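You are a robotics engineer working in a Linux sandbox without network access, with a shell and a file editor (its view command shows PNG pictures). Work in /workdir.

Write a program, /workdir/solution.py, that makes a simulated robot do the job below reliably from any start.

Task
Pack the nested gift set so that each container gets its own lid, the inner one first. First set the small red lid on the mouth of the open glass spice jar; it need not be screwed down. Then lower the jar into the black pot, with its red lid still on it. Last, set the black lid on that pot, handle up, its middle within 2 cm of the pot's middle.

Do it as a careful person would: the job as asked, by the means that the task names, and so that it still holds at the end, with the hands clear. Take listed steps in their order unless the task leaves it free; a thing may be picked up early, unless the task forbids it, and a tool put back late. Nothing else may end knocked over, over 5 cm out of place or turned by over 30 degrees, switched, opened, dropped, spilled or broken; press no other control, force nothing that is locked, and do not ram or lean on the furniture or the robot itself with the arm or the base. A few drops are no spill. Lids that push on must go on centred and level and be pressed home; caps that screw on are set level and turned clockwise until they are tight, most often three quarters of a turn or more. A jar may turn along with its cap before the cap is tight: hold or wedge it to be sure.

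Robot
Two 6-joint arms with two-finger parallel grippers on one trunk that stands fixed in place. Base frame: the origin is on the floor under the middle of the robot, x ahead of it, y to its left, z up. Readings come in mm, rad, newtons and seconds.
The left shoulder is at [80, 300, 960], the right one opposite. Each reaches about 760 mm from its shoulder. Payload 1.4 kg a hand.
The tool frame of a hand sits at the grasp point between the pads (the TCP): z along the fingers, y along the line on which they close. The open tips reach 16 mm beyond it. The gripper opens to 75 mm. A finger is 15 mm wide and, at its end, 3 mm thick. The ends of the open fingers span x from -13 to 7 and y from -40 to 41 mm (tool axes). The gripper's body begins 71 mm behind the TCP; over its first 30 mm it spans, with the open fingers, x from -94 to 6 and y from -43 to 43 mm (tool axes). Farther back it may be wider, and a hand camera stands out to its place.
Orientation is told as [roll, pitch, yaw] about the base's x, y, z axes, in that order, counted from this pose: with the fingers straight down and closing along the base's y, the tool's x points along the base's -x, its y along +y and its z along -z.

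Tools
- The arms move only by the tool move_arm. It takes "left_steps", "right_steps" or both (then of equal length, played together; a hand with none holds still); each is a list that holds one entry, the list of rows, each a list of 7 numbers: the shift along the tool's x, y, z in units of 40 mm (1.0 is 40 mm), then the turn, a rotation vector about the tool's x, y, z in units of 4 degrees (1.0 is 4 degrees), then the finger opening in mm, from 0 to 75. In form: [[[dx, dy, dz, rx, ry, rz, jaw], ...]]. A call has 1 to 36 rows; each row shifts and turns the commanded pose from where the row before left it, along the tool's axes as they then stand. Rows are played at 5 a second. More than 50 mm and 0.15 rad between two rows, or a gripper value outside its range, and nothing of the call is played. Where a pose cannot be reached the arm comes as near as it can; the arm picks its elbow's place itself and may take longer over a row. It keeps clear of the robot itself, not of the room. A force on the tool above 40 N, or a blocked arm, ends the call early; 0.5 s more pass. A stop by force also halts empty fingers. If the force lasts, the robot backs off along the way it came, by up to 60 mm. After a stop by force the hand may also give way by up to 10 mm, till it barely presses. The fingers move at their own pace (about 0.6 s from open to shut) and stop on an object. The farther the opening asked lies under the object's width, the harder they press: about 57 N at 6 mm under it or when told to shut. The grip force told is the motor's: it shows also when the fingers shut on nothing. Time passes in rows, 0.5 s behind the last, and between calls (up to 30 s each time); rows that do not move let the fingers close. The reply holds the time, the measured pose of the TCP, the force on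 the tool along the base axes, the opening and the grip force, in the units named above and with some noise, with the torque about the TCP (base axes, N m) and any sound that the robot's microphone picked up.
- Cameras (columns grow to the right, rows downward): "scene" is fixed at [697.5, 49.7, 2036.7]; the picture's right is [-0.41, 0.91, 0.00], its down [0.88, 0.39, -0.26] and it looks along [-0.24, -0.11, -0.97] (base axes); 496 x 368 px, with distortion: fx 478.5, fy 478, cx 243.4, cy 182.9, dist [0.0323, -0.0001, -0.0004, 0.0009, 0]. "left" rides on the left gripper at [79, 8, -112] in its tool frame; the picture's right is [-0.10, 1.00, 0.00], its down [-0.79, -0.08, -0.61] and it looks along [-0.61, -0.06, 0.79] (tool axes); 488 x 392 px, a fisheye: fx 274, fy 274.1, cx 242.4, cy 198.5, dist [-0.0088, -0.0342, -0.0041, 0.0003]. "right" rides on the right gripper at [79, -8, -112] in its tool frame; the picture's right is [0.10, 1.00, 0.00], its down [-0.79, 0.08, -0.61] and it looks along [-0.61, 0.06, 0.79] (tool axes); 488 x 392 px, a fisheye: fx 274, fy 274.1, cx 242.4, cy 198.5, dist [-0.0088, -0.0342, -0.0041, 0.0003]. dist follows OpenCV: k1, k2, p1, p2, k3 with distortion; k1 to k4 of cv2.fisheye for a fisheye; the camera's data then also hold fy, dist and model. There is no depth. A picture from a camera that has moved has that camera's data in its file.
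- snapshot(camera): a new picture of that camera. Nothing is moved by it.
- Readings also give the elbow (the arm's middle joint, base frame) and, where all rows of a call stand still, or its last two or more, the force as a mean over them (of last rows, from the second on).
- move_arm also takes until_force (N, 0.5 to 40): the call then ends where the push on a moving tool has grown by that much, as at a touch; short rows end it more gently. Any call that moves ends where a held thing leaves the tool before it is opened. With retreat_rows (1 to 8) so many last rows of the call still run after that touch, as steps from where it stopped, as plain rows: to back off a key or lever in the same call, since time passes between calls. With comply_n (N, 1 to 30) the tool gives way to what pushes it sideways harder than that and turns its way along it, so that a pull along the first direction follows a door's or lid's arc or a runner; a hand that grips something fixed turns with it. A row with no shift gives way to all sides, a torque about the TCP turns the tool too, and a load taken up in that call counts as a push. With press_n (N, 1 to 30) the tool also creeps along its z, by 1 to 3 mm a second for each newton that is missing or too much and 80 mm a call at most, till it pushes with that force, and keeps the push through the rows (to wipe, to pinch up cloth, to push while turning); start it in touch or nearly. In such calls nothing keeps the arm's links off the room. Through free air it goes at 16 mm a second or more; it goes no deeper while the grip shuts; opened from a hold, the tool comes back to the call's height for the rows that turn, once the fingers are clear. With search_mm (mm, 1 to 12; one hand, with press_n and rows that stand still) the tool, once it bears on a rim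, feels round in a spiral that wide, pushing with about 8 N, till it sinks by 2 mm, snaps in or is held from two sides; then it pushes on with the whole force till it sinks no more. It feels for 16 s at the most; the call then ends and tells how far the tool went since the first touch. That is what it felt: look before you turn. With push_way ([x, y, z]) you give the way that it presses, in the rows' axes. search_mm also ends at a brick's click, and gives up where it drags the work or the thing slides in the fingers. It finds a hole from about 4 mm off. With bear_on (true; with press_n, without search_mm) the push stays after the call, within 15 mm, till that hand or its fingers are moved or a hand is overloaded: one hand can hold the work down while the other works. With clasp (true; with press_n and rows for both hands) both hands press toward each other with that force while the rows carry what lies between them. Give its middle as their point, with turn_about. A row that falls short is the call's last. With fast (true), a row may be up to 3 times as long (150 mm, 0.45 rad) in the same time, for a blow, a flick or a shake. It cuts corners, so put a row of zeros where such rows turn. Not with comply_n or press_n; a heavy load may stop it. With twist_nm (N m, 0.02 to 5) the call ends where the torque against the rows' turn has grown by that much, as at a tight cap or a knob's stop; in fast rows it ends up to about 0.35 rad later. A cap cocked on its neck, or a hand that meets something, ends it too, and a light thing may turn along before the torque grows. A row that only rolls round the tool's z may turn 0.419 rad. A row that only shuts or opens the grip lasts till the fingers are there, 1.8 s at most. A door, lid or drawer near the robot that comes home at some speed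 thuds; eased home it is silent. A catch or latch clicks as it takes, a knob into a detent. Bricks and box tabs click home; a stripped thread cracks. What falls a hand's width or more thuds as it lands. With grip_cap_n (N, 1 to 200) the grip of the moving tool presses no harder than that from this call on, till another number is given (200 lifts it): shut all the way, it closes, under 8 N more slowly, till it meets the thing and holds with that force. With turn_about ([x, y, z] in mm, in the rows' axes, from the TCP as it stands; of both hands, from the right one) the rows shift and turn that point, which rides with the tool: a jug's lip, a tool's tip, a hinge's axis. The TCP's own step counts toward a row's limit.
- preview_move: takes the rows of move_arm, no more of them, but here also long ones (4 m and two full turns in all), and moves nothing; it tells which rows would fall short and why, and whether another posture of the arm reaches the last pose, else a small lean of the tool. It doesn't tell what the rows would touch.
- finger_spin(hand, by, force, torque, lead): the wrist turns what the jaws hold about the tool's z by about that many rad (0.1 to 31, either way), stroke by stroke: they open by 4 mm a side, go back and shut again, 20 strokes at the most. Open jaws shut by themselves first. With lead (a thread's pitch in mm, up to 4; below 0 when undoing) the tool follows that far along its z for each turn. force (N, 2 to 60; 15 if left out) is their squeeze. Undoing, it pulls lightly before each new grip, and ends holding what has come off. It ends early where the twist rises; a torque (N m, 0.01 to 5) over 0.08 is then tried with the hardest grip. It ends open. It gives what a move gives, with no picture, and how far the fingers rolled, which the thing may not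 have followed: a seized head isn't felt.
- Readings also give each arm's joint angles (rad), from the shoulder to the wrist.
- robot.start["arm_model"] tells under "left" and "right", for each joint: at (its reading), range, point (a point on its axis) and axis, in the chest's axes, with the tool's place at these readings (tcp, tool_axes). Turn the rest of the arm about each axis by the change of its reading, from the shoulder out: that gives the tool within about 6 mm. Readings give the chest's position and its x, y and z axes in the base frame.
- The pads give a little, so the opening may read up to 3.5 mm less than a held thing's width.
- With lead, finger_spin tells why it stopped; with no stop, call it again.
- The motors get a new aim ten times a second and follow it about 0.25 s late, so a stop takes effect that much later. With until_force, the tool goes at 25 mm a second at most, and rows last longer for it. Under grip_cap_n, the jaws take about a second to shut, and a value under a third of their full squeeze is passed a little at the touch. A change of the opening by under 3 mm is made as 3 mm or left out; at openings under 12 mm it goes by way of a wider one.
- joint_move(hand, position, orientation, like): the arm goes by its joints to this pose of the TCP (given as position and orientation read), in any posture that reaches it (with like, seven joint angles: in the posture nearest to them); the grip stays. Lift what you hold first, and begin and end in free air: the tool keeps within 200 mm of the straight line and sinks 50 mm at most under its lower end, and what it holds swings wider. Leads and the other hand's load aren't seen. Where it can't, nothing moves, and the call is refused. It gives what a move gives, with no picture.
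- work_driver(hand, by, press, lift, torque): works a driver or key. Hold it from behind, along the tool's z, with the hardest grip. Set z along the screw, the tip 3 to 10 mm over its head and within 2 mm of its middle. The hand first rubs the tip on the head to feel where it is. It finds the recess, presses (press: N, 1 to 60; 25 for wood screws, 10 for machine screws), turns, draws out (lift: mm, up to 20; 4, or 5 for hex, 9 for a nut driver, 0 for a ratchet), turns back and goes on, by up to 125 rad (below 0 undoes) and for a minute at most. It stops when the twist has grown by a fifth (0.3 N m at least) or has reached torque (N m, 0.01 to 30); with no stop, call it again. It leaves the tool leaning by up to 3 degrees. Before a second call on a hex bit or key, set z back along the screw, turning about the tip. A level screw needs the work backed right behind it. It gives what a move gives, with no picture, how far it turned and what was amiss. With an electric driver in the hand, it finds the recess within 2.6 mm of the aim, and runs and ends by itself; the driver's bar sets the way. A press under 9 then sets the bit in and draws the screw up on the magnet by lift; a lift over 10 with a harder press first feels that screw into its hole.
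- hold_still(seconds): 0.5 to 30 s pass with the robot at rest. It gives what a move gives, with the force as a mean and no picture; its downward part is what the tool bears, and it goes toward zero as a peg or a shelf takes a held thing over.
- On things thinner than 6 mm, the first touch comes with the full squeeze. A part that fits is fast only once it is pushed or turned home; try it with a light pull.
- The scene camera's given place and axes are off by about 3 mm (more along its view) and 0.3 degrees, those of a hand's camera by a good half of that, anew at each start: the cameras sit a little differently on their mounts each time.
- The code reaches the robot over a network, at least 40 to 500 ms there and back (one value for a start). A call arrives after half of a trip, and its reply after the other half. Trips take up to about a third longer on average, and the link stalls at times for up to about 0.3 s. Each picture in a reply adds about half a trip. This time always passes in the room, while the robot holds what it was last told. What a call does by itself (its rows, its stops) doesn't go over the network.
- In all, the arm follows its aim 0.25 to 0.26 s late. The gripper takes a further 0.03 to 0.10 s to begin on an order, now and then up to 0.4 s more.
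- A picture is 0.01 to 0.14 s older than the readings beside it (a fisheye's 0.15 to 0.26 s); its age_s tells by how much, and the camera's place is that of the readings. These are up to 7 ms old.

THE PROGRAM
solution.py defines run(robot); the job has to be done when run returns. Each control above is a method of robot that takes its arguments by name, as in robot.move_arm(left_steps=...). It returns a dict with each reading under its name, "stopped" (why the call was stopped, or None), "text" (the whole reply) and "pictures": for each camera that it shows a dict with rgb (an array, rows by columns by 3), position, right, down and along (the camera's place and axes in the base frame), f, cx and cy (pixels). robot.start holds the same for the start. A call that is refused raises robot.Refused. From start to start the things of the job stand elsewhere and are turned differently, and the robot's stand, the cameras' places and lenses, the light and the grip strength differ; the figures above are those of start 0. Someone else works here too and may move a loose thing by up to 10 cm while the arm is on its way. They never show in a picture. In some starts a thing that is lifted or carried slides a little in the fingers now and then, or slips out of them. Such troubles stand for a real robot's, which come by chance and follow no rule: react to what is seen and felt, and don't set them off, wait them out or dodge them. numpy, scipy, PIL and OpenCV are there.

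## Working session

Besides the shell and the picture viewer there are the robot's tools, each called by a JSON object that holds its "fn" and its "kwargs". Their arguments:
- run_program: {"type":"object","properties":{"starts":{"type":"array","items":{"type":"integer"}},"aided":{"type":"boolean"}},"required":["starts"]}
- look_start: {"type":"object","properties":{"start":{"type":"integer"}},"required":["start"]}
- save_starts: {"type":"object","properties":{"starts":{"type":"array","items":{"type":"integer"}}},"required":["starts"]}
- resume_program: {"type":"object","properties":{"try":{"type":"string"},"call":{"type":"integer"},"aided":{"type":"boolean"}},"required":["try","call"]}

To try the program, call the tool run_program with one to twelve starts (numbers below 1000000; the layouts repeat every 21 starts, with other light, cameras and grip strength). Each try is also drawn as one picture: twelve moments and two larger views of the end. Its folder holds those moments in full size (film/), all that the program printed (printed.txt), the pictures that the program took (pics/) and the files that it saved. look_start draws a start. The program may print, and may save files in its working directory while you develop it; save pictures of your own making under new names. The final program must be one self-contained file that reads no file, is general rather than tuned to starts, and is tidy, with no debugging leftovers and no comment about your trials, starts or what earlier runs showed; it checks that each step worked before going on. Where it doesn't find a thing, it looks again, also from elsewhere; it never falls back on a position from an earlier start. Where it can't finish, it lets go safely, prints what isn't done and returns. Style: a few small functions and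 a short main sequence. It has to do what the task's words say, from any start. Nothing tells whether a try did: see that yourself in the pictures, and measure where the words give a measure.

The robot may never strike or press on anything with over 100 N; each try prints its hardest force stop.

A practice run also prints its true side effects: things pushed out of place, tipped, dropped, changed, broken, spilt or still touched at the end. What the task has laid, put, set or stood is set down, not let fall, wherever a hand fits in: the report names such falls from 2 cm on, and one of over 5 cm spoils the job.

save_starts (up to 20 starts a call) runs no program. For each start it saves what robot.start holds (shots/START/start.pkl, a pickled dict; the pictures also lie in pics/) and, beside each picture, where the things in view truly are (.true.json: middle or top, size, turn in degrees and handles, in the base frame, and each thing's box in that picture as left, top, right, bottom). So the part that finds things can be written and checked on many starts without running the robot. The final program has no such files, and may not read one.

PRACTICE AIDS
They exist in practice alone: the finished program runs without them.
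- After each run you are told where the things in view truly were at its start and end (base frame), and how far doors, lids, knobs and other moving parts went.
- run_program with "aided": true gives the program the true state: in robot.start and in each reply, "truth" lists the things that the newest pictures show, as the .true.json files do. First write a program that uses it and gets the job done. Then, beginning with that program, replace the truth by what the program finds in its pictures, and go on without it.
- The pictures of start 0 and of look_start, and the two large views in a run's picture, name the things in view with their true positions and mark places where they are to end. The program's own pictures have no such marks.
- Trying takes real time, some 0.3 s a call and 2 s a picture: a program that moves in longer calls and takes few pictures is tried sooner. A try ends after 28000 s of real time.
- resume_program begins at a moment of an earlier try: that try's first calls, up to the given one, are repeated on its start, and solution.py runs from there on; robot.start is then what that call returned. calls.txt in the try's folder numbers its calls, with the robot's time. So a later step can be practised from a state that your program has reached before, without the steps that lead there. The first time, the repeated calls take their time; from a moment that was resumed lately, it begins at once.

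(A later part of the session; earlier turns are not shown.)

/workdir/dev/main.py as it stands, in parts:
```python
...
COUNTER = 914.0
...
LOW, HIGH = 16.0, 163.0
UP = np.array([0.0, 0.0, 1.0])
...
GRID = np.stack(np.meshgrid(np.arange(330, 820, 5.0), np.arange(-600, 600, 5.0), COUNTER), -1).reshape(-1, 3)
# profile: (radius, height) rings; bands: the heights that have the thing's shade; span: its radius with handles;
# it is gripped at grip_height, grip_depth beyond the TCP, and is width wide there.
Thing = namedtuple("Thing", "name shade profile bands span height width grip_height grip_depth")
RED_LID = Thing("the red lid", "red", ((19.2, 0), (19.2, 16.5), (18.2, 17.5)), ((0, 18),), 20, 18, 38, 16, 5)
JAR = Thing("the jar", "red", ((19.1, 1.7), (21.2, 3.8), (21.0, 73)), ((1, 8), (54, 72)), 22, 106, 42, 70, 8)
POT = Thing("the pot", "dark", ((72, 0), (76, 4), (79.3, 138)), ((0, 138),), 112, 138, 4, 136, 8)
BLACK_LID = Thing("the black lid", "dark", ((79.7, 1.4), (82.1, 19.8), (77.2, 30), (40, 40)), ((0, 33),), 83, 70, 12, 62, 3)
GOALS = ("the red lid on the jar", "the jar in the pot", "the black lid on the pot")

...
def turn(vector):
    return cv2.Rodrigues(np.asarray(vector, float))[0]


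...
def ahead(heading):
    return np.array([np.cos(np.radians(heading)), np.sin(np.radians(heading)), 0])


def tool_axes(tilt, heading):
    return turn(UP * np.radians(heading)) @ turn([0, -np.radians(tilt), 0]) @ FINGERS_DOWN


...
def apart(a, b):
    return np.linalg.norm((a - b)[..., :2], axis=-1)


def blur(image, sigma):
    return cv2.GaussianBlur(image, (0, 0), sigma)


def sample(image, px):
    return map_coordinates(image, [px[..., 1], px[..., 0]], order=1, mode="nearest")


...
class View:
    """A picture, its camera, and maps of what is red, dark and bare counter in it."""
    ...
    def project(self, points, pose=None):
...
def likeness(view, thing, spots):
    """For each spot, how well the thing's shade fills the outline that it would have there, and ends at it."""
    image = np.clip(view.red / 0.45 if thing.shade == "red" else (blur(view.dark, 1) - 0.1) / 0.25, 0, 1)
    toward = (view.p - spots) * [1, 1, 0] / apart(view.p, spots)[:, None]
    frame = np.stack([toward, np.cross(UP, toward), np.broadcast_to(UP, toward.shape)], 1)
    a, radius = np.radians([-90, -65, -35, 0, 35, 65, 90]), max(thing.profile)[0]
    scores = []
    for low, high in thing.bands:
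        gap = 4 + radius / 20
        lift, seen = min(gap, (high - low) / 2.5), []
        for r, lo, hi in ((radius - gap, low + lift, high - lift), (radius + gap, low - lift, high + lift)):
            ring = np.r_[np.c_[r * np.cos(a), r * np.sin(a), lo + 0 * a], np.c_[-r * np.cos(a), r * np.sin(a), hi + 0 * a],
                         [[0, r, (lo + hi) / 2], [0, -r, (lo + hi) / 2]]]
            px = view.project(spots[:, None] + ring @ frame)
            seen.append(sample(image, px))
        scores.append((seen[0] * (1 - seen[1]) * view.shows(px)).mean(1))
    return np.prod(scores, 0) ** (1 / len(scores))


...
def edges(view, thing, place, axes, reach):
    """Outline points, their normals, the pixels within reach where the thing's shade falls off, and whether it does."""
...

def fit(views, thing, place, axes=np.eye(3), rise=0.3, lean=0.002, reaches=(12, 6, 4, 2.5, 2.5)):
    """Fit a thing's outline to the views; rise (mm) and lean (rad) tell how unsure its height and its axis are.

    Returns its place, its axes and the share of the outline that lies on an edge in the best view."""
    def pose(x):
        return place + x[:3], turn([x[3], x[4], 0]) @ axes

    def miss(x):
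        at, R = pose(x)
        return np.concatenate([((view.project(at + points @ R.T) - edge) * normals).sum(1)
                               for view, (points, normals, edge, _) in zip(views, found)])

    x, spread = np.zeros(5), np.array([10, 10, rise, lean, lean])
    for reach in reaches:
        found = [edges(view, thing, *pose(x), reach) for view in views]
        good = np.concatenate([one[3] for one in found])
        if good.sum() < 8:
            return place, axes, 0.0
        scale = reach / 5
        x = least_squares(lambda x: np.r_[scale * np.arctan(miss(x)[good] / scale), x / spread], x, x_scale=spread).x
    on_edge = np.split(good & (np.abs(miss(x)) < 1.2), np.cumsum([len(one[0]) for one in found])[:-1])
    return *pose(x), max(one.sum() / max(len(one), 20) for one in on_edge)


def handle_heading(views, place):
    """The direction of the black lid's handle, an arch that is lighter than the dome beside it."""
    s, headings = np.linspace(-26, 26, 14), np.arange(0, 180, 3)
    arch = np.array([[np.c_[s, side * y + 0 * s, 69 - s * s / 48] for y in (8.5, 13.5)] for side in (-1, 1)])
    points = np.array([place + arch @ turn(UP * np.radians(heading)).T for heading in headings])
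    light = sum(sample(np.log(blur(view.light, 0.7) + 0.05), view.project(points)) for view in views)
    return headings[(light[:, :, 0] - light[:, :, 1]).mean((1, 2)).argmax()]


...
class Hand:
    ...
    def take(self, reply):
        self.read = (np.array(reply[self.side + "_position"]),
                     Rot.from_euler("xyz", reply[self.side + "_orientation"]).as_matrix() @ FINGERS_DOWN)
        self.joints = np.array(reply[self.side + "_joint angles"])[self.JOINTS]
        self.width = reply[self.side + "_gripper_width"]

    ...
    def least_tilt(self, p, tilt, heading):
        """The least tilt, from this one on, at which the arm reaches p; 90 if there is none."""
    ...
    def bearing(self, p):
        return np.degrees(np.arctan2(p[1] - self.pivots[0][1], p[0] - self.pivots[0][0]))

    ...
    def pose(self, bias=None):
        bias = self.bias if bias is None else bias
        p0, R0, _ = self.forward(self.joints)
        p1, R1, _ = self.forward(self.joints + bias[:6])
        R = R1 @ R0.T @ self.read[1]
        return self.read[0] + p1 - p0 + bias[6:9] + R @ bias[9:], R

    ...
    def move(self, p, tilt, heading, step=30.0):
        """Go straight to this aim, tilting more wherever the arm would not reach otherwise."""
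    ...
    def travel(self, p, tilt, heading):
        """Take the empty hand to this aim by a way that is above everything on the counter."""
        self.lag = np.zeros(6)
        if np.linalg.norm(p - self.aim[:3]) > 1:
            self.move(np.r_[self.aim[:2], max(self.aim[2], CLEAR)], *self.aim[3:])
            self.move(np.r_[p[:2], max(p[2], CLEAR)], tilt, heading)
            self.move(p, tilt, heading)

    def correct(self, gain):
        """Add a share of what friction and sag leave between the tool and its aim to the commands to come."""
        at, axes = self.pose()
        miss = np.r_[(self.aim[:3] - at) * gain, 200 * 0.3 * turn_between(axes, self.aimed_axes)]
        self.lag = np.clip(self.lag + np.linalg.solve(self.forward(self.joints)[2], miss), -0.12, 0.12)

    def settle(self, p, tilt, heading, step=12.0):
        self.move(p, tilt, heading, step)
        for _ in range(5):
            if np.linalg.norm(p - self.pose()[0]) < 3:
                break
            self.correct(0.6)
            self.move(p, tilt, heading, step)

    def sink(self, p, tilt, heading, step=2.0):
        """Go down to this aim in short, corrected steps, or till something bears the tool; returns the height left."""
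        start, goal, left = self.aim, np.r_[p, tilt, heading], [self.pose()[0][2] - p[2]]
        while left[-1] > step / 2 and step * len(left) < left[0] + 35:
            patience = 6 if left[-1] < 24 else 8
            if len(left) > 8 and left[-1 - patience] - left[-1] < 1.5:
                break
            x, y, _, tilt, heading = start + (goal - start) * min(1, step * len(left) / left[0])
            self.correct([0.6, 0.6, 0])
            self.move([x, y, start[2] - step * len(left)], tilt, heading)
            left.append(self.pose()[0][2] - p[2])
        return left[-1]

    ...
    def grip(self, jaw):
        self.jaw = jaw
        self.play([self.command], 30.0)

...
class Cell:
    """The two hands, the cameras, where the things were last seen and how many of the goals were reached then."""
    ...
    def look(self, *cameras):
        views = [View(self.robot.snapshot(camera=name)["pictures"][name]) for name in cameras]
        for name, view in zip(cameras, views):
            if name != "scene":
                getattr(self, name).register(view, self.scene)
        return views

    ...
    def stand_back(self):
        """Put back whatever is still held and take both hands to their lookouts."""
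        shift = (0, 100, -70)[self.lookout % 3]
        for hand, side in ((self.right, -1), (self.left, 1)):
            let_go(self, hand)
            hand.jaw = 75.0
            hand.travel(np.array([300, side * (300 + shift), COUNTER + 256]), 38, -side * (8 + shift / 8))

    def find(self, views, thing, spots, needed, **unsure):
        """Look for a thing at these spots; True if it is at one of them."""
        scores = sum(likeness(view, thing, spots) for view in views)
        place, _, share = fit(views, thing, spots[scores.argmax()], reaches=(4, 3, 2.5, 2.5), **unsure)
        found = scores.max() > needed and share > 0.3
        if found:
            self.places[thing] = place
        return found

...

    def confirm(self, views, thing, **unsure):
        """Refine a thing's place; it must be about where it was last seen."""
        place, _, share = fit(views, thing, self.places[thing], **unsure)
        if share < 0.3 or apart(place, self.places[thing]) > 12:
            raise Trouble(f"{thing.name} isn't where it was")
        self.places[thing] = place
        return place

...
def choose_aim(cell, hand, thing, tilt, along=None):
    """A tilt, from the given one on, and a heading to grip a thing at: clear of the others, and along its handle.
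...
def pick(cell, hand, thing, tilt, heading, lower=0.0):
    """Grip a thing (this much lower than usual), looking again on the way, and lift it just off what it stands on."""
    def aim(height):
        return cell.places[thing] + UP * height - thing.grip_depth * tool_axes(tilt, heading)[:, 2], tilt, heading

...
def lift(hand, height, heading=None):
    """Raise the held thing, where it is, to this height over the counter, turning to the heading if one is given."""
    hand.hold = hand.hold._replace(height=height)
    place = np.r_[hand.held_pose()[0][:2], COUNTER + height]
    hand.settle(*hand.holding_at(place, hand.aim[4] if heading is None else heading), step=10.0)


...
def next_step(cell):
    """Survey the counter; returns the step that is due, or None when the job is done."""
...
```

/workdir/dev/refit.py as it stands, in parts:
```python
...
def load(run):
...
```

```bash
cd /workdir && cat > dev/hdata.py <<'E'
import sys, glob, pickle, numpy as np
sys.path.insert(0,'dev')
from main import *
out=[]
for f in sorted(glob.glob('runs/0[12]*/log.pkl')):
    try: L,F=pickle.load(open(f,'rb'))
    except Exception as e: continue
    seen=set()
    for call,name,vs,place,axes,k,r,truth in F:
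        if name!='the black lid' or truth is None or len(vs)!=3 or r[2]<0.6 or abs(truth['centre'][2]-949)>1 or truth.get('_call',-9)<call-3: continue
        if np.linalg.norm(r[0][:2]-truth['centre'][:2])>25: continue
        d=np.linalg.norm(vs[1][1]-r[0])
        kind='survey' if k.get('reaches') else ('stand' if d>175 else 'near')
        key=(kind,round(truth['yaw']/8))
        if key in seen or L[call][1]['left_gripper_width']<70: continue
        seen.add(key)
        pics=[(list(L[c][1]['pictures'].values())[0],p,R) for c,p,R in vs]
        out.append((f.split('/')[1],call,kind,r[0],truth['yaw'],pics))
pickle.dump(out,open('/tmp/hdata.pkl','wb'))
import collections; print(collections.Counter(o[2] for o in out))
E
python dev/hdata.py && cat > /tmp/hv.py <<'E'
import sys, pickle, numpy as np
sys.path.insert(0,'dev')
from main import *
D=pickle.load(open('/tmp/hdata.pkl','rb'))
def views(pics):
    o=[]
    for pic,p,R in pics:
        v=View(pic); v.p,v.R=p,R; v.rgb=pic['rgb']; o.append(v)
    return o
rows=[]
for kind,vi in (('survey',0),('survey',1),('stand',1)):
  sel=[d for d in D if d[2]==kind and d[0].startswith('022')]
  seen=set(); row=[]
  for d in sel:
    if d[0] in seen: continue
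    seen.add(d[0]); v=views(d[5])[vi]
    c=v.project(d[3]+45*UP); s=v.f[0]*60/np.linalg.norm(v.p-d[3]-45*UP)
    M=np.float32([[s/75,0,c[0]-s],[0,s/75,c[1]-s]])
    im=cv2.warpAffine(v.rgb,M,(150,150),flags=cv2.INTER_CUBIC|cv2.WARP_INVERSE_MAP)
    im=(255*np.clip(im/160,0,1)**0.6).astype(np.uint8)[...,::-1]
    row.append(im[::-1,::-1] if vi else im)
  rows.append(np.hstack((row+[0*row[0]]*12)[:12]))
cv2.imwrite('/tmp/a.png',np.vstack(rows))
E
python /tmp/hv.py
```

```text
Traceback (most recent call last):
  File "/workdir/dev/hdata.py", line 15, in <module>
    if key in seen or L[call][1]['left_gripper_width']<70: continue
                      ~~~~~~~~~~^^^^^^^^^^^^^^^^^^^^^^
KeyError: 'left_gripper_width'
python3.13: can't open file '/tmp/hv.py': [Errno 2] No such file or directory
```

View /tmp/a.png

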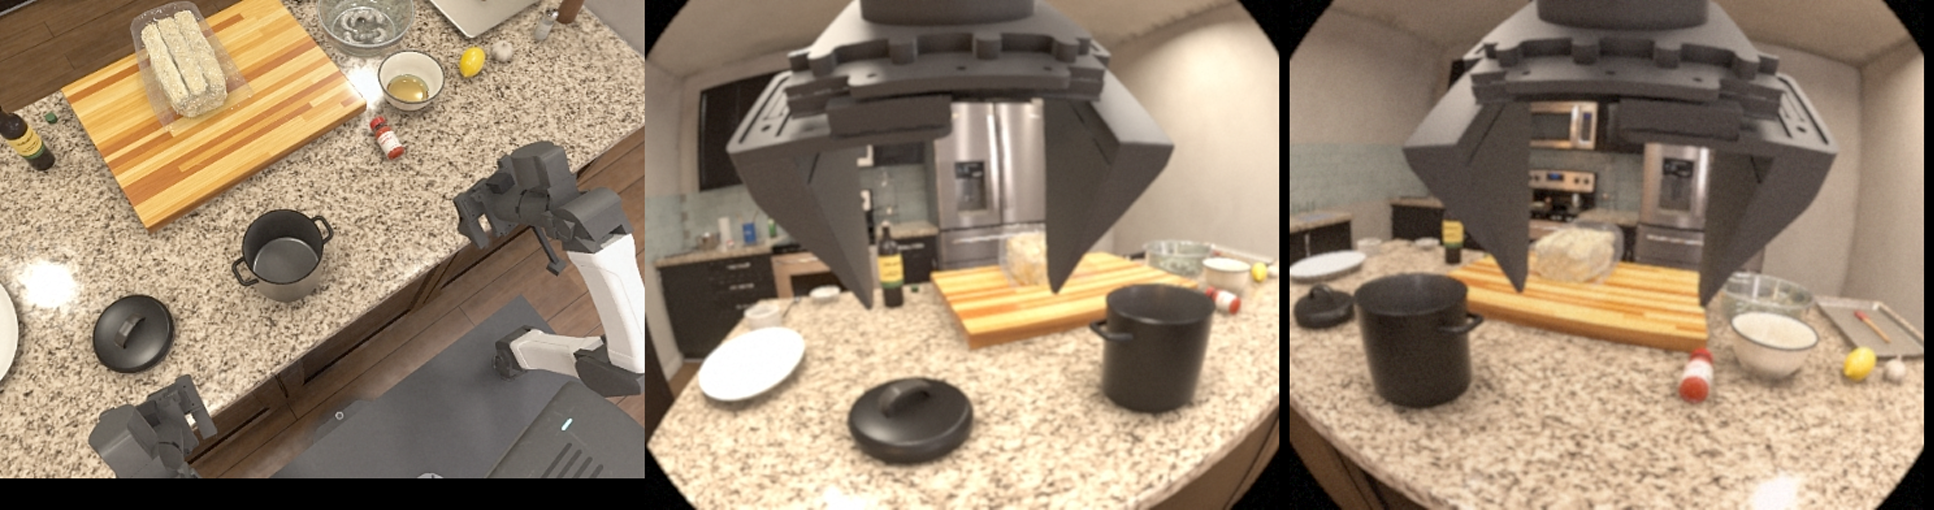

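```bash
cd /workdir && sed -i "s/L\[call\]\[1\]\['left_gripper_width'\]<70/[x[1]['left_gripper_width'] for x in L[:call+1] if 'left_gripper_width' in x[1]][-1]<70/" dev/hdata.py && python dev/hdata.py; cat > /tmp/hv.py <<'E'
import sys, pickle, numpy as np
sys.path.insert(0,'dev')
from main import *
D=pickle.load(open('/tmp/hdata.pkl','rb'))
def views(pics):
    o=[]
    for pic,p,R in pics:
        v=View(pic); v.p,v.R=p,R; v.rgb=pic['rgb']; o.append(v)
    return o
if __name__=='__main__':
 rows=[]
 for kind,vi in (('survey',0),('survey',1),('stand',1)):
  sel=[d for d in D if d[2]==kind and d[0].startswith('022')]
  seen=set(); row=[]
  for d in sel:
    if d[0] in seen: continue
    seen.add(d[0]); v=views(d[5])[vi]
    c=v.project(d[3]+45*UP); s=v.f[0]*60/np.linalg.norm(v.p-d[3]-45*UP)
    M=np.float32([[s/75,0,c[0]-s],[0,s/75,c[1]-s]])
    im=cv2.warpAffine(v.rgb,M,(150,150),flags=cv2.INTER_CUBIC|cv2.WARP_INVERSE_MAP)
    im=(255*np.clip(im/160,0,1)**0.6).astype(np.uint8)[...,::-1]
    row.append(im[::-1,::-1] if vi else im)
  rows.append(np.hstack((row+[0*row[0]]*12)[:12]))
 cv2.imwrite('/tmp/a.png',np.vstack(rows))
E
python /tmp/hv.py
```

```text
Counter({'survey': 32, 'stand': 26, 'near': 22})
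```

View /tmp/a.png

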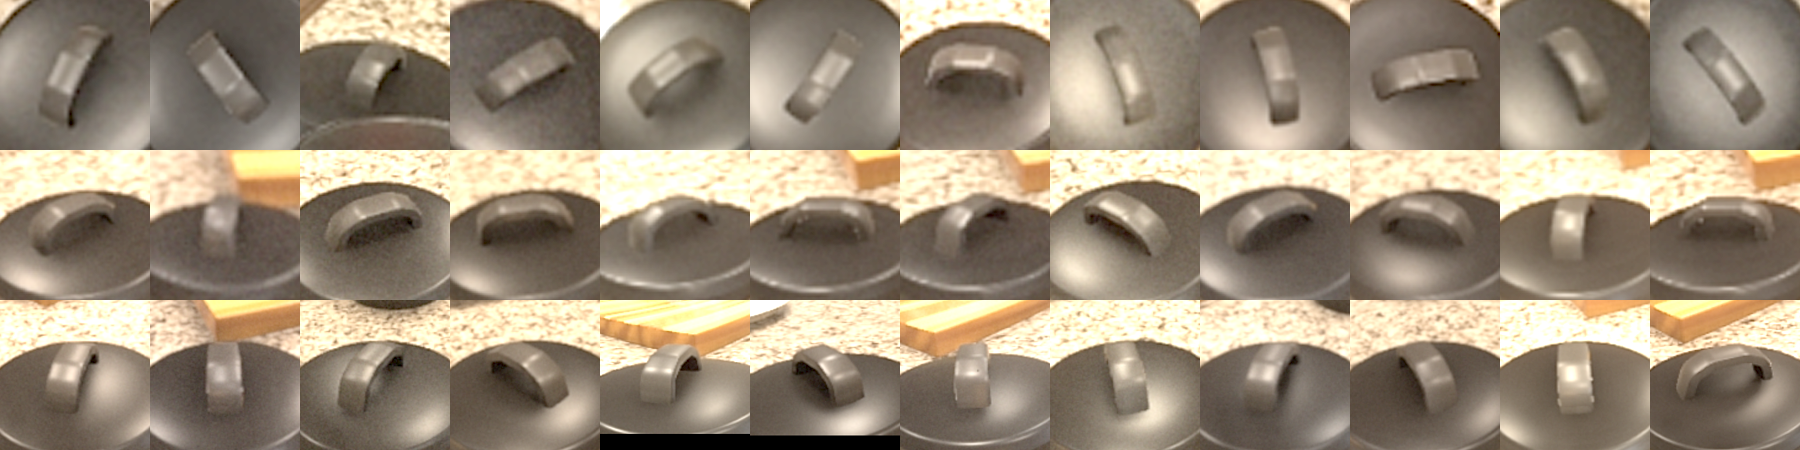

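```bash
cd /workdir && cat > /tmp/hh.py <<'E'
import sys, json, glob; sys.path.insert(0,'/tmp')
from hv import *
cases=[(d[0],views(d[5]),d[3],d[4]) for d in D if d[2]=='survey']
for s in range(40):
    st=pickle.load(open(f'shots/{s}/start.pkl','rb')); v=View(st['pictures']['scene'])
    T={t['name']:t for t in json.load(open(glob.glob(f'shots/{s}/pics/*scene*.true.json')[0]))['things']}['black pot lid']
    p,_,q=fit([v],BLACK_LID,np.r_[T['centre'][:2],COUNTER])
    if q>0.75: cases.append((f'shot{s}',[v],p,T['yaw']))
print(len(cases))
headings=np.arange(0,180,3)
def score(views, place, mode, half=10.5, gap=2.5, L=26, sig=0.7, use=None):
    s=np.linspace(-L,L,14)
    arch=np.array([[np.c_[s, side*y+0*s, 69-s*s/48] for y in (half-gap,half+gap)] for side in (-1,1)])
    pts=np.array([place+arch@turn(UP*np.radians(h)).T for h in headings])
    tot=0
    for v in views[:use]:
        g=np.log(blur(v.light,sig)+0.05)
        if mode.startswith('hp'): g=g-blur(g,3)
        l=sample(g,v.project(pts)); d=l[:,:,0]-l[:,:,1]
        if mode.endswith('signed'): tot=tot+d.mean((1,2))
        elif mode.endswith('abs'): tot=tot+np.abs(d).mean((1,2))
        elif mode.endswith('absmean'): tot=tot+np.abs(d.mean(2)).mean(1)
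        elif mode.endswith('cross'):
            along=np.abs(np.gradient(l.mean(2),axis=-1))*2*gap/(s[1]-s[0])
            tot=tot+(np.minimum(np.abs(d),0.3)-np.minimum(along,0.3)).mean((1,2))
    return tot
for mode in ('signed','abs','absmean','cross','hpsigned','hpabs','hpcross'):
  for use in (1,2,3):
    E=[];M=[]
    for n,vs,p,y in cases:
        if use>1 and len(vs)==1: continue
        sc=score(vs,p,mode,use=use); e=np.abs((headings-y+90)%180-90)
        E.append(e[sc.argmax()]); M.append((sc[e<15].max()-sc[e>35].max())/(np.ptp(sc)))
    E=np.array(E); print(mode,use,len(E),'bad',(E>20).sum(),'max',E.max(),'med',np.median(E),'margin',np.round(np.sort(M)[:5],2))
E
python /tmp/hh.py
```

```text
72
signed 1 72 bad 19 max 69.0 med 2.0 margin [-0.64 -0.64 -0.63 -0.61 -0.6 ]
signed 2 32 bad 6 max 84.0 med 2.0 margin [-0.59 -0.56 -0.51 -0.5  -0.5 ]
signed 3 32 bad 6 max 85.0 med 2.0 margin [-0.83 -0.56 -0.56 -0.53 -0.51]
abs 1 72 bad 1 max 50.0 med 1.0 margin [-0.38  0.12  0.13  0.3   0.31]
abs 2 32 bad 0 max 5.0 med 2.0 margin [0.48 0.5  0.51 0.56 0.57]
abs 3 32 bad 0 max 4.0 med 2.0 margin [0.43 0.46 0.53 0.53 0.56]
absmean 1 72 bad 6 max 73.0 med 1.0 margin [-0.69 -0.61 -0.44 -0.32 -0.15]
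absmean 2 32 bad 0 max 5.0 med 2.0 margin [0.34 0.47 0.48 0.48 0.54]
absmean 3 32 bad 0 max 8.0 med 2.0 margin [0.05 0.17 0.24 0.34 0.49]
cross 1 72 bad 0 max 10.0 med 2.0 margin [0.01 0.27 0.37 0.39 0.41]
cross 2 32 bad 0 max 5.0 med 1.0 margin [0.42 0.45 0.47 0.48 0.51]
cross 3 32 bad 0 max 5.0 med 1.0 margin [0.35 0.45 0.46 0.47 0.54]
hpsigned 1 72 bad 16 max 69.0 med 2.0 margin [-0.57 -0.57 -0.47 -0.47 -0.46]
hpsigned 2 32 bad 7 max 82.0 med 2.0 margin [-0.54 -0.49 -0.48 -0.48 -0.47]
hpsigned 3 32 bad 7 max 85.0 med 2.0 margin [-0.8  -0.56 -0.56 -0.55 -0.51]
hpabs 1 72 bad 1 max 25.0 med 1.0 margin [0.04 0.23 0.25 0.33 0.33]
hpabs 2 32 bad 0 max 5.0 med 2.0 margin [0.39 0.47 0.47 0.5  0.5 ]
hpabs 3 32 bad 0 max 10.0 med 2.0 margin [0.36 0.39 0.4  0.48 0.48]
hpcross 1 72 bad 0 max 7.0 med 1.0 margin [0.12 0.28 0.39 0.4  0.42]
hpcross 2 32 bad 0 max 6.0 med 1.0 margin [0.4  0.41 0.42 0.45 0.47]
hpcross 3 32 bad 0 max 6.0 med 1.5 margin [0.3  0.4  0.42 0.44 0.46]
```

```bash
cd /workdir && cat dev/sk.py; cat > /tmp/st.py <<'E'
import pickle,glob,re,numpy as np
res=[]
for f in sorted(glob.glob('runs/022*/notes.txt')+glob.glob('runs/015*/notes.txt')):
    L,F=pickle.load(open(f.replace('notes.txt','log.pkl'),'rb')); prev=0
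    for line in open(f):
        m=re.match(r'\[(\d+)\]',line)
        if not m: continue
        i=int(m.group(1))
        if ' sink ' in line:
            side=line.split()[2]; left=float(line.split()[-1])
            idx=[k for k in range(prev+1,i+1) if L[k][0]=='move_arm']
            k0=max(k for k in range(idx[0]) if L[k][0]=='move_arm') if idx else 0
            z=np.array([L[k][1][side+'_position'][2] for k in [k0]+idx])
            if left<3 and len(z)>3:
                h=z-z[-1]+left
                for j in range(len(z)):
                    n=max([p for p in range(1,j+1) if z[j-p]-z[j]<1.5],default=0)
                    if n>=4: res.append((n,j,round(h[j]),f.split('/')[1],i,side))
        prev=i
res.sort(reverse=True)
print('near, after 8 steps:',[r for r in res if r[2]<24 and r[1]>=8][:12])
print('far:',[r for r in res if r[2]>=24][:12])
print('start:',[r for r in res if r[0]==r[1]][:12])
E
python /tmp/st.py
```

```text
# per-step descent of each sink in a run
import pickle,sys,re,numpy as np
np.set_printoptions(precision=1,suppress=True,linewidth=220)
for run in sys.argv[1:]:
    L,F=pickle.load(open(f'runs/{run}/log.pkl','rb')); prev=0
    for l in open(f'runs/{run}/notes.txt'):
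        m=re.match(r'\[(\d+)\]',l)
        if not m: continue
        i=int(m.group(1))
        if ' sink ' in l:
            side=l.split()[2]; ks=[k for k in range(prev-4,i+1) if L[k][0]!="snap"]; ks=[k for k in ks if k>prev] if 0 else [max(k for k in ks if k<=prev)]+[k for k in ks if k>prev]; z=np.array([L[k][1][side+"_position"][2] for k in ks]); fz=np.array([L[k][1][side+"_contact_force"][2] for k in ks])
            print(run[4:],i,'left',l.split()[-1],'dz',' '.join(f'{d:.1f}' for d in -np.diff(z)),'| fz',' '.join(f'{d:.0f}' for d in fz[[0,len(fz)//2,-4,-3,-2,-1]]))
        prev=i
near, after 8 steps: [(5, 40, 4, '022_start120', 61, 'right'), (5, 33, 10, '022_start120', 61, 'right'), (4, 39, 4, '022_start120', 61, 'right'), (4, 38, 3, '022_start126', 80, 'right'), (4, 33, 13, '022_start111', 57, 'right'), (4, 32, 11, '022_start120', 61, 'right'), (4, 26, 7, '022_start126', 295, 'right'), (4, 16, 4, '022_start75', 688, 'left'), (4, 14, 2, '022_start125', 362, 'left')]
far: [(7, 15, 54, '022_start126', 80, 'right'), (7, 13, 57, '022_start126', 80, 'right'), (7, 11, 60, '022_start126', 80, 'right'), (7, 8, 68, '022_start116', 51, 'right'), (7, 8, 64, '022_start108', 54, 'right'), (6, 14, 54, '022_start126', 80, 'right'), (6, 12, 59, '022_start126', 80, 'right'), (6, 10, 61, '022_start126', 80, 'right'), (6, 9, 61, '022_start108', 54, 'right'), (6, 7, 68, '022_start116', 51, 'right'), (6, 7, 67, '022_start108', 54, 'right'), (6, 6, 82, '022_start125', 86, 'right')]
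start: [(6, 6, 82, '022_start125', 86, 'right'), (6, 6, 70, '022_start122', 52, 'right'), (6, 6, 56, '015_start73', 46, 'right'), (5, 5, 86, '022_start125', 86, 'right'), (5, 5, 76, '022_start122', 52, 'right'), (5, 5, 58, '015_start73', 46, 'right'), (4, 4, 86, '022_start125', 86, 'right'), (4, 4, 78, '022_start122', 52, 'right'), (4, 4, 58, '015_start73', 46, 'right'), (4, 4, 29, '022_start75', 651, 'left')]
```

```bash
cd /workdir && python - <<'E'
s=open('/workdir/dev/main.py').read()
def rep(a,b):
    global s
    assert s.count(a)==1,(s.count(a),a)
    s=s.replace(a,b)
rep('''            patience = 6 if left[-1] < 24 else 8
            if len(left) > 8 and left''','''            patience = round((14 if left[-1] < 24 else 28) / step)
            if len(left) > max(patience, 9) and left''')
rep("an arch that is lighter than the dome beside it.","an arch whose two sides show as edges.")
rep('''    light = sum(sample(np.log(blur(view.light, 0.7) + 0.05), view.project(points)) for view in views)
    return headings[(light[:, :, 0] - light[:, :, 1]).mean((1, 2)).argmax()]
''','''    light = np.array([sample(np.log(blur(view.light, 0.7) + 0.05), view.project(points)) for view in views])
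    return headings[np.abs(light[:, :, :, 0] - light[:, :, :, 1]).mean((0, 2, 3)).argmax()]
''')
rep("for y in (8.5, 13.5)]","for y in (8, 13)]")
open('/workdir/dev/main.py','w').write(s)
E
grep -n "== " runs/022_start108/notes.txt; cat > dev/x2.py <<'E'

def run(robot):
    cell = Cell(robot); hand = cell.right
    for lean in (0, 0, 5, 5, 10, 10):
        cell.stand_back()
        try:
            next_step(cell)
            pick(cell, hand, JAR, *choose_aim(cell, hand, JAR, 47))
            lift(hand, HIGH - 8)
            hand.move(hand.aim[:3], hand.aim[3] + lean, hand.aim[4], 10)
            t = [t for t in robot.snapshot(camera="right")["truth"] if t["name"] == "paprika jar"][0]
            print("lean", lean, t["centre"], t["tilt"], end=" -> ")
            robot.move_arm(right_steps=[[[0] * 6 + [hand.width + 3]] * 3]); hand.hold = None
            hand.grip(75.0); hand.move(hand.aim[:3] - 50 * ahead(hand.aim[4]), *hand.aim[3:])
            cell.stand_back()
            t = [t for t in robot.snapshot(camera="right")["truth"] if t["name"] in ("lid", "paprika jar")]
            print([(x["centre"], x["tilt"]) for x in t])
        except Trouble as t:
            print(t); break
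E
cat dev/main.py dev/x2.py dev/rec.py > solution.py
```

```text
1:[6] == next_step
10:[9] == fetch_jar
28:[88] == next_step
37:[91] == cap_jar
80:[201] == next_step
89:[204] == pack_jar
114:[306] == next_step
123:[309] == cover_pot
152:[381] == next_step
```

{"fn": "resume_program", "kwargs": {"try": "022_start108", "call": 201, "aided": true}}

```text
start 108: the program ran to its end; ended at 258 s after 69 calls; force stops 0; side effects: spice paprika was dropped, not set down; picture: runs/024_start108/film.png
truly, at the start (base frame, mm): lid middle [510.0, -270.0, 923.0], turned -90.0 degrees; paprika jar middle [669.0, -261.0, 964.0], turned -142.0 degrees; black pot middle [493.0, -15.0, 983.0], turned -2.0 degrees; black pot lid middle [547.0, 324.0, 949.0], turned -62.0 degrees
truly, at the end (base frame, mm): lid middle [592.0, -486.0, 936.0], turned -155.0 degrees; paprika jar middle [572.0, -443.0, 936.0], turned -155.0 degrees; black pot middle [493.0, -15.0, 983.0], turned -2.0 degrees; black pot lid middle [547.0, 324.0, 949.0], turned -62.0 degrees
lean 0 [541.0, -379.0, 1119.0] 1 -> [([592.0, -486.0, 936.0], 90), ([572.0, -443.0, 936.0], 90)]
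the jar isn't to be seen
```

```bash
cd /workdir && tail -3 runs/024_start108/calls.txt; cat > dev/x2.py <<'E'

def truth(robot):
    T = {t["name"]: t for t in robot.snapshot(camera="right")["truth"]}
    return np.array(T["paprika jar"]["centre"]), np.array(T["lid"]["centre"]), T["paprika jar"]["tilt"]
def run(robot):
    cell = Cell(robot); hand = cell.right
    cell.stand_back(); cell.scene = cell.look("scene", "right")[0]
    g, F = 97, 2.0
    jar, lid, _ = truth(robot); u = (lid - jar) * [1, 1, 0]; u /= np.linalg.norm(u); B = jar - 50 * u; B[2] = COUNTER
    along = np.degrees(np.arctan2(u[1], u[0])); b = hand.bearing(lid)
    heading = b + np.clip((along - b + 90) % 180 - 90, -60, 60)
    tilt = hand.least_tilt(B + g * u + 110 * UP, 30, heading)
    print(along, b, heading, tilt)
    G = lambda a: B + (g * np.cos(a) - 21 * np.sin(a)) * u + (g * np.sin(a) + 21 * np.cos(a)) * UP - 6 * tool_axes(tilt, heading)[:, 2]
    hand.travel(G(0) + 130 * UP - 40 * ahead(heading), tilt, heading)
    cell.look("right")
    hand.settle(G(0) + 45 * UP, tilt, heading)
    cell.look("right")
    print(hand.sink(G(0), tilt, heading))
    hand.jaw = 0.0
    r = robot.move_arm(right_steps=[[[0] * 7] * 10], grip_cap_n=F); print(r["right_gripper_width"], r["right_gripper_force"]); hand.take(r)
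    print(truth(robot))
    for a in range(10, 101, 10):
        hand.correct(0.5); hand.move(G(np.radians(a)), tilt, heading, 5)
        print(a, hand.pose()[0] - hand.aim[:3], hand.width, truth(robot))
    hand.grip(75.0); print(truth(robot))
E
cat dev/main.py dev/x2.py dev/rec.py > solution.py
```

```text
268 257.1 s snapshot
269 257.3 s snapshot
270 257.5 s snapshot
```

{"fn": "resume_program", "kwargs": {"try": "024_start108", "call": 270, "aided": true}}

```text
start 108: the program ran to its end; ended at 315 s after 64 calls; force stops 0; side effects: none; picture: runs/025_start108/film.png
truly, at the start (base frame, mm): lid middle [510.0, -270.0, 923.0], turned -90.0 degrees; paprika jar middle [669.0, -261.0, 964.0], turned -142.0 degrees; black pot middle [493.0, -15.0, 983.0], turned -2.0 degrees; black pot lid middle [547.0, 324.0, 949.0], turned -62.0 degrees
truly, at the end (base frame, mm): lid middle [540.0, -376.0, 1011.0], turned -114.0 degrees; paprika jar middle [540.0, -376.0, 964.0], turned -164.0 degrees; black pot middle [493.0, -15.0, 983.0], turned -2.0 degrees; black pot lid middle [547.0, 324.0, 949.0], turned -62.0 degrees; white enamel bowl middle [715.0, -525.0, 953.0], turned -90.0 degrees; lemon middle [690.0, -710.0, 942.0], turned -60.0 degrees; peeled shrimp middle [898.0, -574.0, 927.0]; peeled shrimp middle [918.0, -544.0, 933.0]; peeled shrimp middle [937.0, -509.0, 927.0]
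-65.05609473657542 -19.293404874422897 -65.05609473657542 51.09375
0.8375337033453434
38.9 5.9
(array([ 572., -443.,  936.]), array([ 593., -486.,  936.]), 90)
10 [ -2.9  -0.8 -12.1] 38.9 (array([ 567., -441.,  937.]), array([ 587., -484.,  939.]), 88)
20 [ -1.2  -0.4 -14. ] 38.6 (array([ 564., -434.,  943.]), array([ 585., -476.,  952.]), 80)
30 [-0.2  1.3 -6.3] 38.6 (array([ 563., -426.,  952.]), array([ 581., -466.,  972.]), 66)
40 [ 0.6  0.  -3.5] 38.6 (array([ 561., -421.,  958.]), array([ 577., -456.,  986.]), 55)
50 [1.7 0.6 1.3] 38.6 (array([ 559., -414.,  963.]), array([ 572., -443.,  998.]), 42)
60 [1.5 0.6 2.3] 38.6 (array([ 555., -406.,  965.]), array([ 566., -429., 1005.]), 32)
70 [ 0.  -1.8  2.7] 38.6 (array([ 549., -399.,  966.]), array([ 558., -417., 1009.]), 25)
80 [ 1.1 -1.6  4.7] 38.6 (array([ 546., -390.,  966.]), array([ 552., -403., 1012.]), 17)
90 [ 0.7 -1.6  7.6] 38.6 (array([ 542., -382.,  966.]), array([ 545., -388., 1013.]), 8)
100 [ 1.1 -2.9 10.7] 38.4 (array([ 539., -375.,  964.]), array([ 539., -375., 1012.]), 1)
(array([ 540., -376.,  964.]), array([ 540., -376., 1011.]), 0)
```

```bash
cd /workdir; cat > /tmp/fa.py <<'E'
import sys, glob, pickle, numpy as np, collections
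sys.path.insert(0,'dev')
from main import *
from multiprocessing import Pool
TH={t.name:t for t in (RED_LID,JAR,POT,BLACK_LID)}
def work(f):
    rng=np.random.default_rng(1)
    L,F=pickle.load(open(f,'rb')); out=[]; cnt=collections.Counter()
    for call,name,vs,place,axes,k,r,truth in F:
        if truth is None or k.get('reaches') or truth.get('_call',-9)<call-3: continue
        kind=name+(' held' if k else '')
        if np.linalg.norm(r[0][:2]-truth['centre'][:2])>22 and not k: continue
        out.append((kind,'true',r[2],f.split('/')[1],call))
        cnt[kind]+=1
        if k or cnt[kind]>5: continue
        V=[]
        for c,p,R in vs:
            v=View(list(L[c][1]['pictures'].values())[0]); v.p,v.R=p,R; V.append(v)
        for _ in range(6):
            d=rng.uniform(20,100)*ahead(rng.uniform(0,360))
            p,_,q=fit(V,TH[name],r[0]+d)
            if apart(p,r[0]+d)<=12: out.append((kind,'false',q,np.round(np.linalg.norm(d)),np.round(apart(p,r[0]))))
            else: out.append((kind,'false',0,0,0))
    return out
with Pool(4) as P: R=sum(P.map(work,sorted(glob.glob('runs/022*/log.pkl')+glob.glob('runs/015*/log.pkl'))),[])
for kind in sorted({r[0] for r in R}):
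    t=sorted([(round(r[2],2),)+r[3:] for r in R if r[0]==kind and r[1]=='true']); f=sorted([(round(float(r[2]),2),float(r[3]),float(r[4])) for r in R if r[0]==kind and r[1]=='false'],reverse=True)
    print(kind,len(t),[(float(a),b[4:],c) for a,b,c in t[:6]]); print('   false',len(f),f[:8])
E
nproc; time python /tmp/fa.py
```

```text
2
the black lid 75 [(0.65, 'start110', 317), (0.66, 'start117', 293), (0.7, 'start125', 366), (0.74, 'start108', 338), (0.74, 'start117', 287), (0.76, 'start110', 311)]
   false 306 [(0.32, 68.0, 64.0), (0.31, 100.0, 102.0), (0.29, 75.0, 72.0), (0.27, 78.0, 83.0), (0.27, 75.0, 76.0), (0.23, 56.0, 58.0), (0.21, 100.0, 92.0), (0.21, 73.0, 76.0)]
the black lid held 28 [(0.39, 'start103', 301), (0.43, 'start110', 344), (0.56, 'start108', 352), (0.57, 'start111', 399), (0.6, 'start119', 330), (0.61, 'start111', 391)]
   false 0 []
the jar 183 [(0.36, 'start75', 55), (0.43, 'start117', 56), (0.44, 'start116', 53), (0.45, 'start115', 16), (0.45, 'start117', 18), (0.45, 'start120', 18)]
   false 528 [(0.6, 87.0, 77.0), (0.56, 64.0, 71.0), (0.5, 57.0, 64.0), (0.47, 64.0, 75.0), (0.47, 64.0, 74.0), (0.43, 52.0, 50.0), (0.42, 67.0, 61.0), (0.41, 64.0, 71.0)]
the jar held 50 [(0.42, 'start116', 60), (0.46, 'start115', 138), (0.49, 'start108', 59), (0.5, 'start75', 60), (0.54, 'start119', 58), (0.56, 'start117', 61)]
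   false 0 []
the pot 35 [(0.57, 'start120', 358), (0.59, 'start117', 327), (0.61, 'start116', 330), (0.64, 'start126', 369), (0.66, 'start126', 239), (0.67, 'start71', 406)]
   false 210 [(0.4, 44.0, 35.0), (0.28, 98.0, 109.0), (0.28, 78.0, 75.0), (0.27, 45.0, 41.0), (0.26, 62.0, 53.0), (0.23, 44.0, 40.0), (0.22, 81.0, 79.0), (0.22, 62.0, 54.0)]
the red lid 51 [(0.83, 'start116', 110), (0.93, 'start66', 101), (0.97, 'start103', 31), (0.97, 'start69', 32), (0.98, 'start111', 113), (0.99, 'start66', 84)]
   false 306 [(0.29, 35.0, 29.0), (0.24, 35.0, 28.0), (0.16, 35.0, 29.0), (0.11, 72.0, 80.0), (0.11, 72.0, 78.0), (0.11, 72.0, 73.0), (0.11, 67.0, 63.0), (0.1, 46.0, 50.0)]
the red lid held 91 [(0.72, 'start103', 55), (0.74, 'start69', 54), (0.84, 'start69', 92), (0.84, 'start122', 122), (0.87, 'start111', 158), (0.88, 'start115', 292)]
   false 0 []
real	1m24.271s
user	2m29.780s
sys	0m1.504s
```

```bash
cd /workdir && cat > /tmp/fa2.py <<'E'
import sys, glob, pickle, numpy as np, collections
sys.path.insert(0,'dev')
from main import *
from multiprocessing import Pool
TH={t.name:t for t in (RED_LID,JAR,POT,BLACK_LID)}
def work(f):
    rng=np.random.default_rng(1)
    L,F=pickle.load(open(f,'rb')); out=[]; cnt=collections.Counter()
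    for call,name,vs,place,axes,k,r,truth in F:
        if truth is None or k or truth.get('_call',-9)<call-3 or name=='the red lid': continue
        if np.linalg.norm(r[0][:2]-truth['centre'][:2])>22: continue
        shut=[x[1]['right_gripper_width'] for x in L[:call+1] if 'right_gripper_width' in x[1]][-1]
        kind=name+(' gripped' if 41<shut<44 and name=='the jar' else '')
        cnt[kind]+=1
        if cnt[kind]>7: continue
        V=[]
        for c,p,R in vs:
            v=View(list(L[c][1]['pictures'].values())[0]); v.p,v.R=p,R; V.append(v)
        lk=lambda p: max(likeness(v,TH[name],p[None])[0] for v in V)
        out.append((kind,'true',r[2],lk(r[0]),f.split('/')[1],call))
        for _ in range(12 if name=='the jar' else 3):
            a=np.degrees(np.arctan2(*(r[0]-V[0].p)[1::-1]))+rng.choice([0,180])+rng.normal()*12 if name=='the jar' else rng.uniform(0,360)
            d=rng.uniform(20,100)*ahead(a)
            p,_,q=fit(V,TH[name],r[0]+d)
            if apart(p,r[0]+d)<=12 and apart(p,r[0])>10 and q>0.25: out.append((kind,'false',q,lk(p),np.round(apart(p,r[0]))))
    return out
with Pool(2) as P: R=sum(P.map(work,sorted(glob.glob('runs/022*/log.pkl')+glob.glob('runs/015*/log.pkl'))),[])
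for kind in sorted({r[0] for r in R}):
    t=sorted([(round(float(r[3]),2),round(float(r[2]),2),r[4][4:],r[5]) for r in R if r[0]==kind and r[1]=='true']); f=sorted([(round(float(r[3]),2),round(float(r[2]),2),float(r[4])) for r in R if r[0]==kind and r[1]=='false'],reverse=True)
    print(kind,len(t),t[:10]); print('   false',len(f),f[:12])
E
time python /tmp/fa2.py
```

```text
the black lid 56 [(0.51, 0.79, 'start111', 365), (0.52, 0.77, 'start111', 384), (0.63, 0.76, 'start110', 311), (0.66, 0.7, 'start125', 366), (0.66, 0.84, 'start120', 325), (0.67, 0.83, 'start120', 346), (0.69, 0.74, 'start117', 287), (0.69, 0.8, 'start125', 347), (0.71, 0.65, 'start110', 317), (0.71, 0.74, 'start108', 338)]
   false 3 [(0.26, 0.37, 71.0), (0.18, 0.28, 74.0), (0.14, 0.33, 92.0)]
the jar 118 [(0.0, 0.45, 'start120', 18), (0.0, 0.6, 'start119', 17), (0.09, 0.59, 'start103', 135), (0.1, 0.55, 'start75', 18), (0.1, 0.6, 'start108', 136), (0.11, 0.6, 'start75', 18), (0.12, 0.58, 'start108', 179), (0.13, 0.45, 'start117', 18), (0.13, 0.71, 'start111', 136), (0.14, 0.61, 'start108', 158)]
   false 168 [(0.58, 0.57, 72.0), (0.56, 0.61, 74.0), (0.56, 0.61, 74.0), (0.56, 0.54, 75.0), (0.56, 0.54, 75.0), (0.56, 0.53, 73.0), (0.56, 0.53, 73.0), (0.55, 0.61, 77.0), (0.55, 0.61, 77.0), (0.55, 0.58, 73.0), (0.55, 0.46, 74.0), (0.55, 0.46, 74.0)]
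the jar gripped 33 [(0.13, 0.74, 'start108', 239), (0.18, 0.69, 'start66', 225), (0.18, 0.74, 'start117', 215), (0.2, 0.6, 'start119', 218), (0.21, 0.46, 'start111', 59), (0.22, 0.62, 'start111', 268), (0.22, 0.77, 'start110', 239), (0.23, 0.85, 'start75', 224), (0.24, 0.71, 'start116', 211), (0.26, 0.71, 'start103', 161)]
   false 26 [(0.48, 0.33, 84.0), (0.47, 0.39, 86.0), (0.47, 0.33, 86.0), (0.46, 0.31, 86.0), (0.45, 0.33, 86.0), (0.44, 0.31, 86.0), (0.42, 0.39, 85.0), (0.41, 0.39, 88.0), (0.38, 0.36, 85.0), (0.29, 0.28, 108.0), (0.18, 0.38, 64.0), (0.18, 0.36, 60.0)]
the pot 35 [(0.6, 0.74, 'start111', 399), (0.61, 0.73, 'start126', 543), (0.62, 0.68, 'start115', 557), (0.64, 0.78, 'start103', 301), (0.67, 0.76, 'start119', 330), (0.68, 0.71, 'start73', 203), (0.69, 0.59, 'start117', 327), (0.69, 0.69, 'start111', 213), (0.72, 0.66, 'start126', 239), (0.74, 0.81, 'start73', 273)]
   false 0 []
real	0m52.377s
user	1m35.034s
sys	0m0.641s
```

```bash
cd /workdir && cp dev/main.py dev/main_v3.py && python - <<'E'
s=open('/workdir/dev/main.py').read()
def rep(a,b):
    global s
    assert s.count(a)==1,(s.count(a),a)
    s=s.replace(a,b)
rep('''# it is gripped at grip_height, grip_depth beyond the TCP, and is width wide there.
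Thing = namedtuple("Thing", "name shade profile bands span height width grip_height grip_depth")
''','''# it is gripped at grip_height, grip_depth beyond the TCP, and is width wide there; tip: its turn from upright.
Thing = namedtuple("Thing", "name shade profile bands span height width grip_height grip_depth tip", defaults=[(0, 0, 0)])
''')
rep('''GOALS = (''','''# The place of the capped jar on its side is the middle of its lid.
FALLEN_JAR = Thing("the fallen jar", "red", ((21.2, -94), (21, -24), (19.2, 8)), ((-96, -89), (-43, -25), (-9, 9)), 22, 22, 38, 0, 6)
GOALS = (''')
rep('''    toward = (view.p - spots) * [1, 1, 0] / apart(view.p, spots)[:, None]
    frame = np.stack([toward, np.cross(UP, toward), np.broadcast_to(UP, toward.shape)], 1)
''','''    axis, sight = turn(thing.tip)[:, 2], view.p - spots
    side = np.cross(axis, sight) * (sight @ axis + 1e-9)[:, None]
    side /= np.linalg.norm(side, axis=1, keepdims=True)
    frame = np.stack([np.cross(side, axis), side, np.broadcast_to(axis, side.shape)], 1)
''')
rep("def fit(views, thing, place, axes=np.eye(3), rise","def fit(views, thing, place, axes, rise")
rep("fit(views, thing, spots[scores.argmax()], reaches","fit(views, thing, spots[scores.argmax()], turn(thing.tip), reaches")
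rep('''    def confirm(self, views, thing, **unsure):''','''    def confirm(self, views, thing):''')
rep('''fit(views, thing, self.places[thing], **unsure)
        if share < 0.3 or''','''fit(views, thing, self.places[thing], turn(thing.tip))
        if share < (0.3 if thing.shade == "red" else 0.45) or''')
rep('''    def confirm(self,''','''    def find_fallen(self, views):
        """Look for the capped jar lying on its side; returns it as a thing that is tipped its way, or None."""
        spots = GRID + 21.5 * UP
        spots = spots[sum(sample(view.red, view.project(spots)) > 0.3 for view in views) > 1]
        if len(spots):
            ways = [FALLEN_JAR._replace(tip=tuple(np.pi / 2 * ahead(a))) for a in range(0, 360, 6)]
            jar = max(ways, key=lambda way: sum(likeness(view, way, spots) for view in views).max())
            return jar if self.find(views, jar, spots, 0.6) else None

    def confirm(self,''')
open('/workdir/dev/main.py','w').write(s)
E
cat > dev/fallen.py <<'E'
import sys, glob, pickle, numpy as np, time
sys.path.insert(0,'dev')
import main
from main import *
np.set_printoptions(precision=2,suppress=True,linewidth=200)
from multiprocessing import Pool
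def work(run):
    L,F=pickle.load(open(f'runs/{run}/log.pkl','rb')); out=[]; n=0
    for call,name,vs,place,axes,k,r,truth in F:
        if name!='the pot' or not k.get('reaches'): continue
        T={t['name']:t for c,_,_ in vs for t in L[c][1].get('truth',[])}
        if 'lid' not in T or 'paprika jar' not in T or np.linalg.norm(np.subtract(T['lid']['centre'],T['paprika jar']['centre']))>60: continue
        n+=1
        if n>4: continue
        V=[]
        for c,p,R in vs:
            v=View(list(L[c][1]['pictures'].values())[0]); v.p,v.R=p,R; V.append(v)
        class C(Cell):
            def __init__(s): s.places={}
            def find(s,views,thing,spots,needed,**k):
                sc=np.array([likeness(v,thing,spots) for v in views]); i=sc.sum(0).argmax()
                p,_,q=fit(views,thing,spots[i],turn(thing.tip),reaches=(4,3,2.5,2.5))
                u=np.subtract(T['lid']['centre'],T['paprika jar']['centre']); a=turn(thing.tip)[:,2]
                out.append((T['lid']['tilt']>45,float(sc[:,i].sum()),f"{run} {call} n={len(spots)} {sc[:,i]} q={q:.2f} err={p-T['lid']['centre']} dir={np.degrees(np.arctan2(a[1],a[0])):.0f} true={np.degrees(np.arctan2(u[1],u[0])):.0f}"))
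        C().find_fallen(V)
    return out
runs=[g.split('/')[1] for a in sys.argv[1:] for g in sorted(glob.glob(f'runs/{a}*/log.pkl'))]
with Pool(2) as P: R=sum(P.map(work,runs),[])
for r in [r for r in R if r[0]]: print('LYING',round(r[1],2),r[2])
for r in sorted([r for r in R if not r[0]],reverse=True)[:6]: print('up',round(r[1],2),r[2])
E
time python dev/fallen.py 015 022 024
```

```text
LYING 1.62 015_start66 237 n=71 [0.6  0.31 0.71] q=0.83 err=[ 2.97  5.31 -0.6 ] dir=-90 true=-89
LYING 1.66 015_start66 246 n=73 [0.56 0.27 0.83] q=0.90 err=[ 1.53  5.94 -0.5 ] dir=-90 true=-89
LYING 1.25 015_start66 255 n=95 [0.61 0.   0.65] q=0.91 err=[ 1.92  3.27 -0.49] dir=-90 true=-89
LYING 1.38 024_start108 66 n=68 [0.56 0.24 0.58] q=0.93 err=[-0.57  0.11 -0.46] dir=-66 true=-65
up 0.54 022_start126 230 n=21 [0.2  0.32 0.02] q=0.48 err=[ -7.77   5.83 -75.53] dir=120 true=0
up 0.54 022_start126 255 n=20 [0.2  0.32 0.01] q=0.41 err=[ -7.91   5.68 -75.54] dir=120 true=0
up 0.51 022_start125 209 n=39 [0.05 0.03 0.44] q=0.36 err=[ -6.75  -8.64 -75.53] dir=-174 true=0
up 0.48 022_start119 181 n=20 [0.   0.   0.48] q=0.31 err=[ 29.    13.62 -75.49] dir=168 true=0
up 0.47 015_start71 259 n=45 [0.   0.02 0.44] q=0.27 err=[ 21.98   3.47 -75.49] dir=-156 true=0
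up 0.45 022_start122 290 n=47 [0.04 0.01 0.4 ] q=0.32 err=[ -4.1   -5.59 -75.55] dir=-168 true=0
real	0m8.110s
user	0m14.180s
sys	0m0.699s
```

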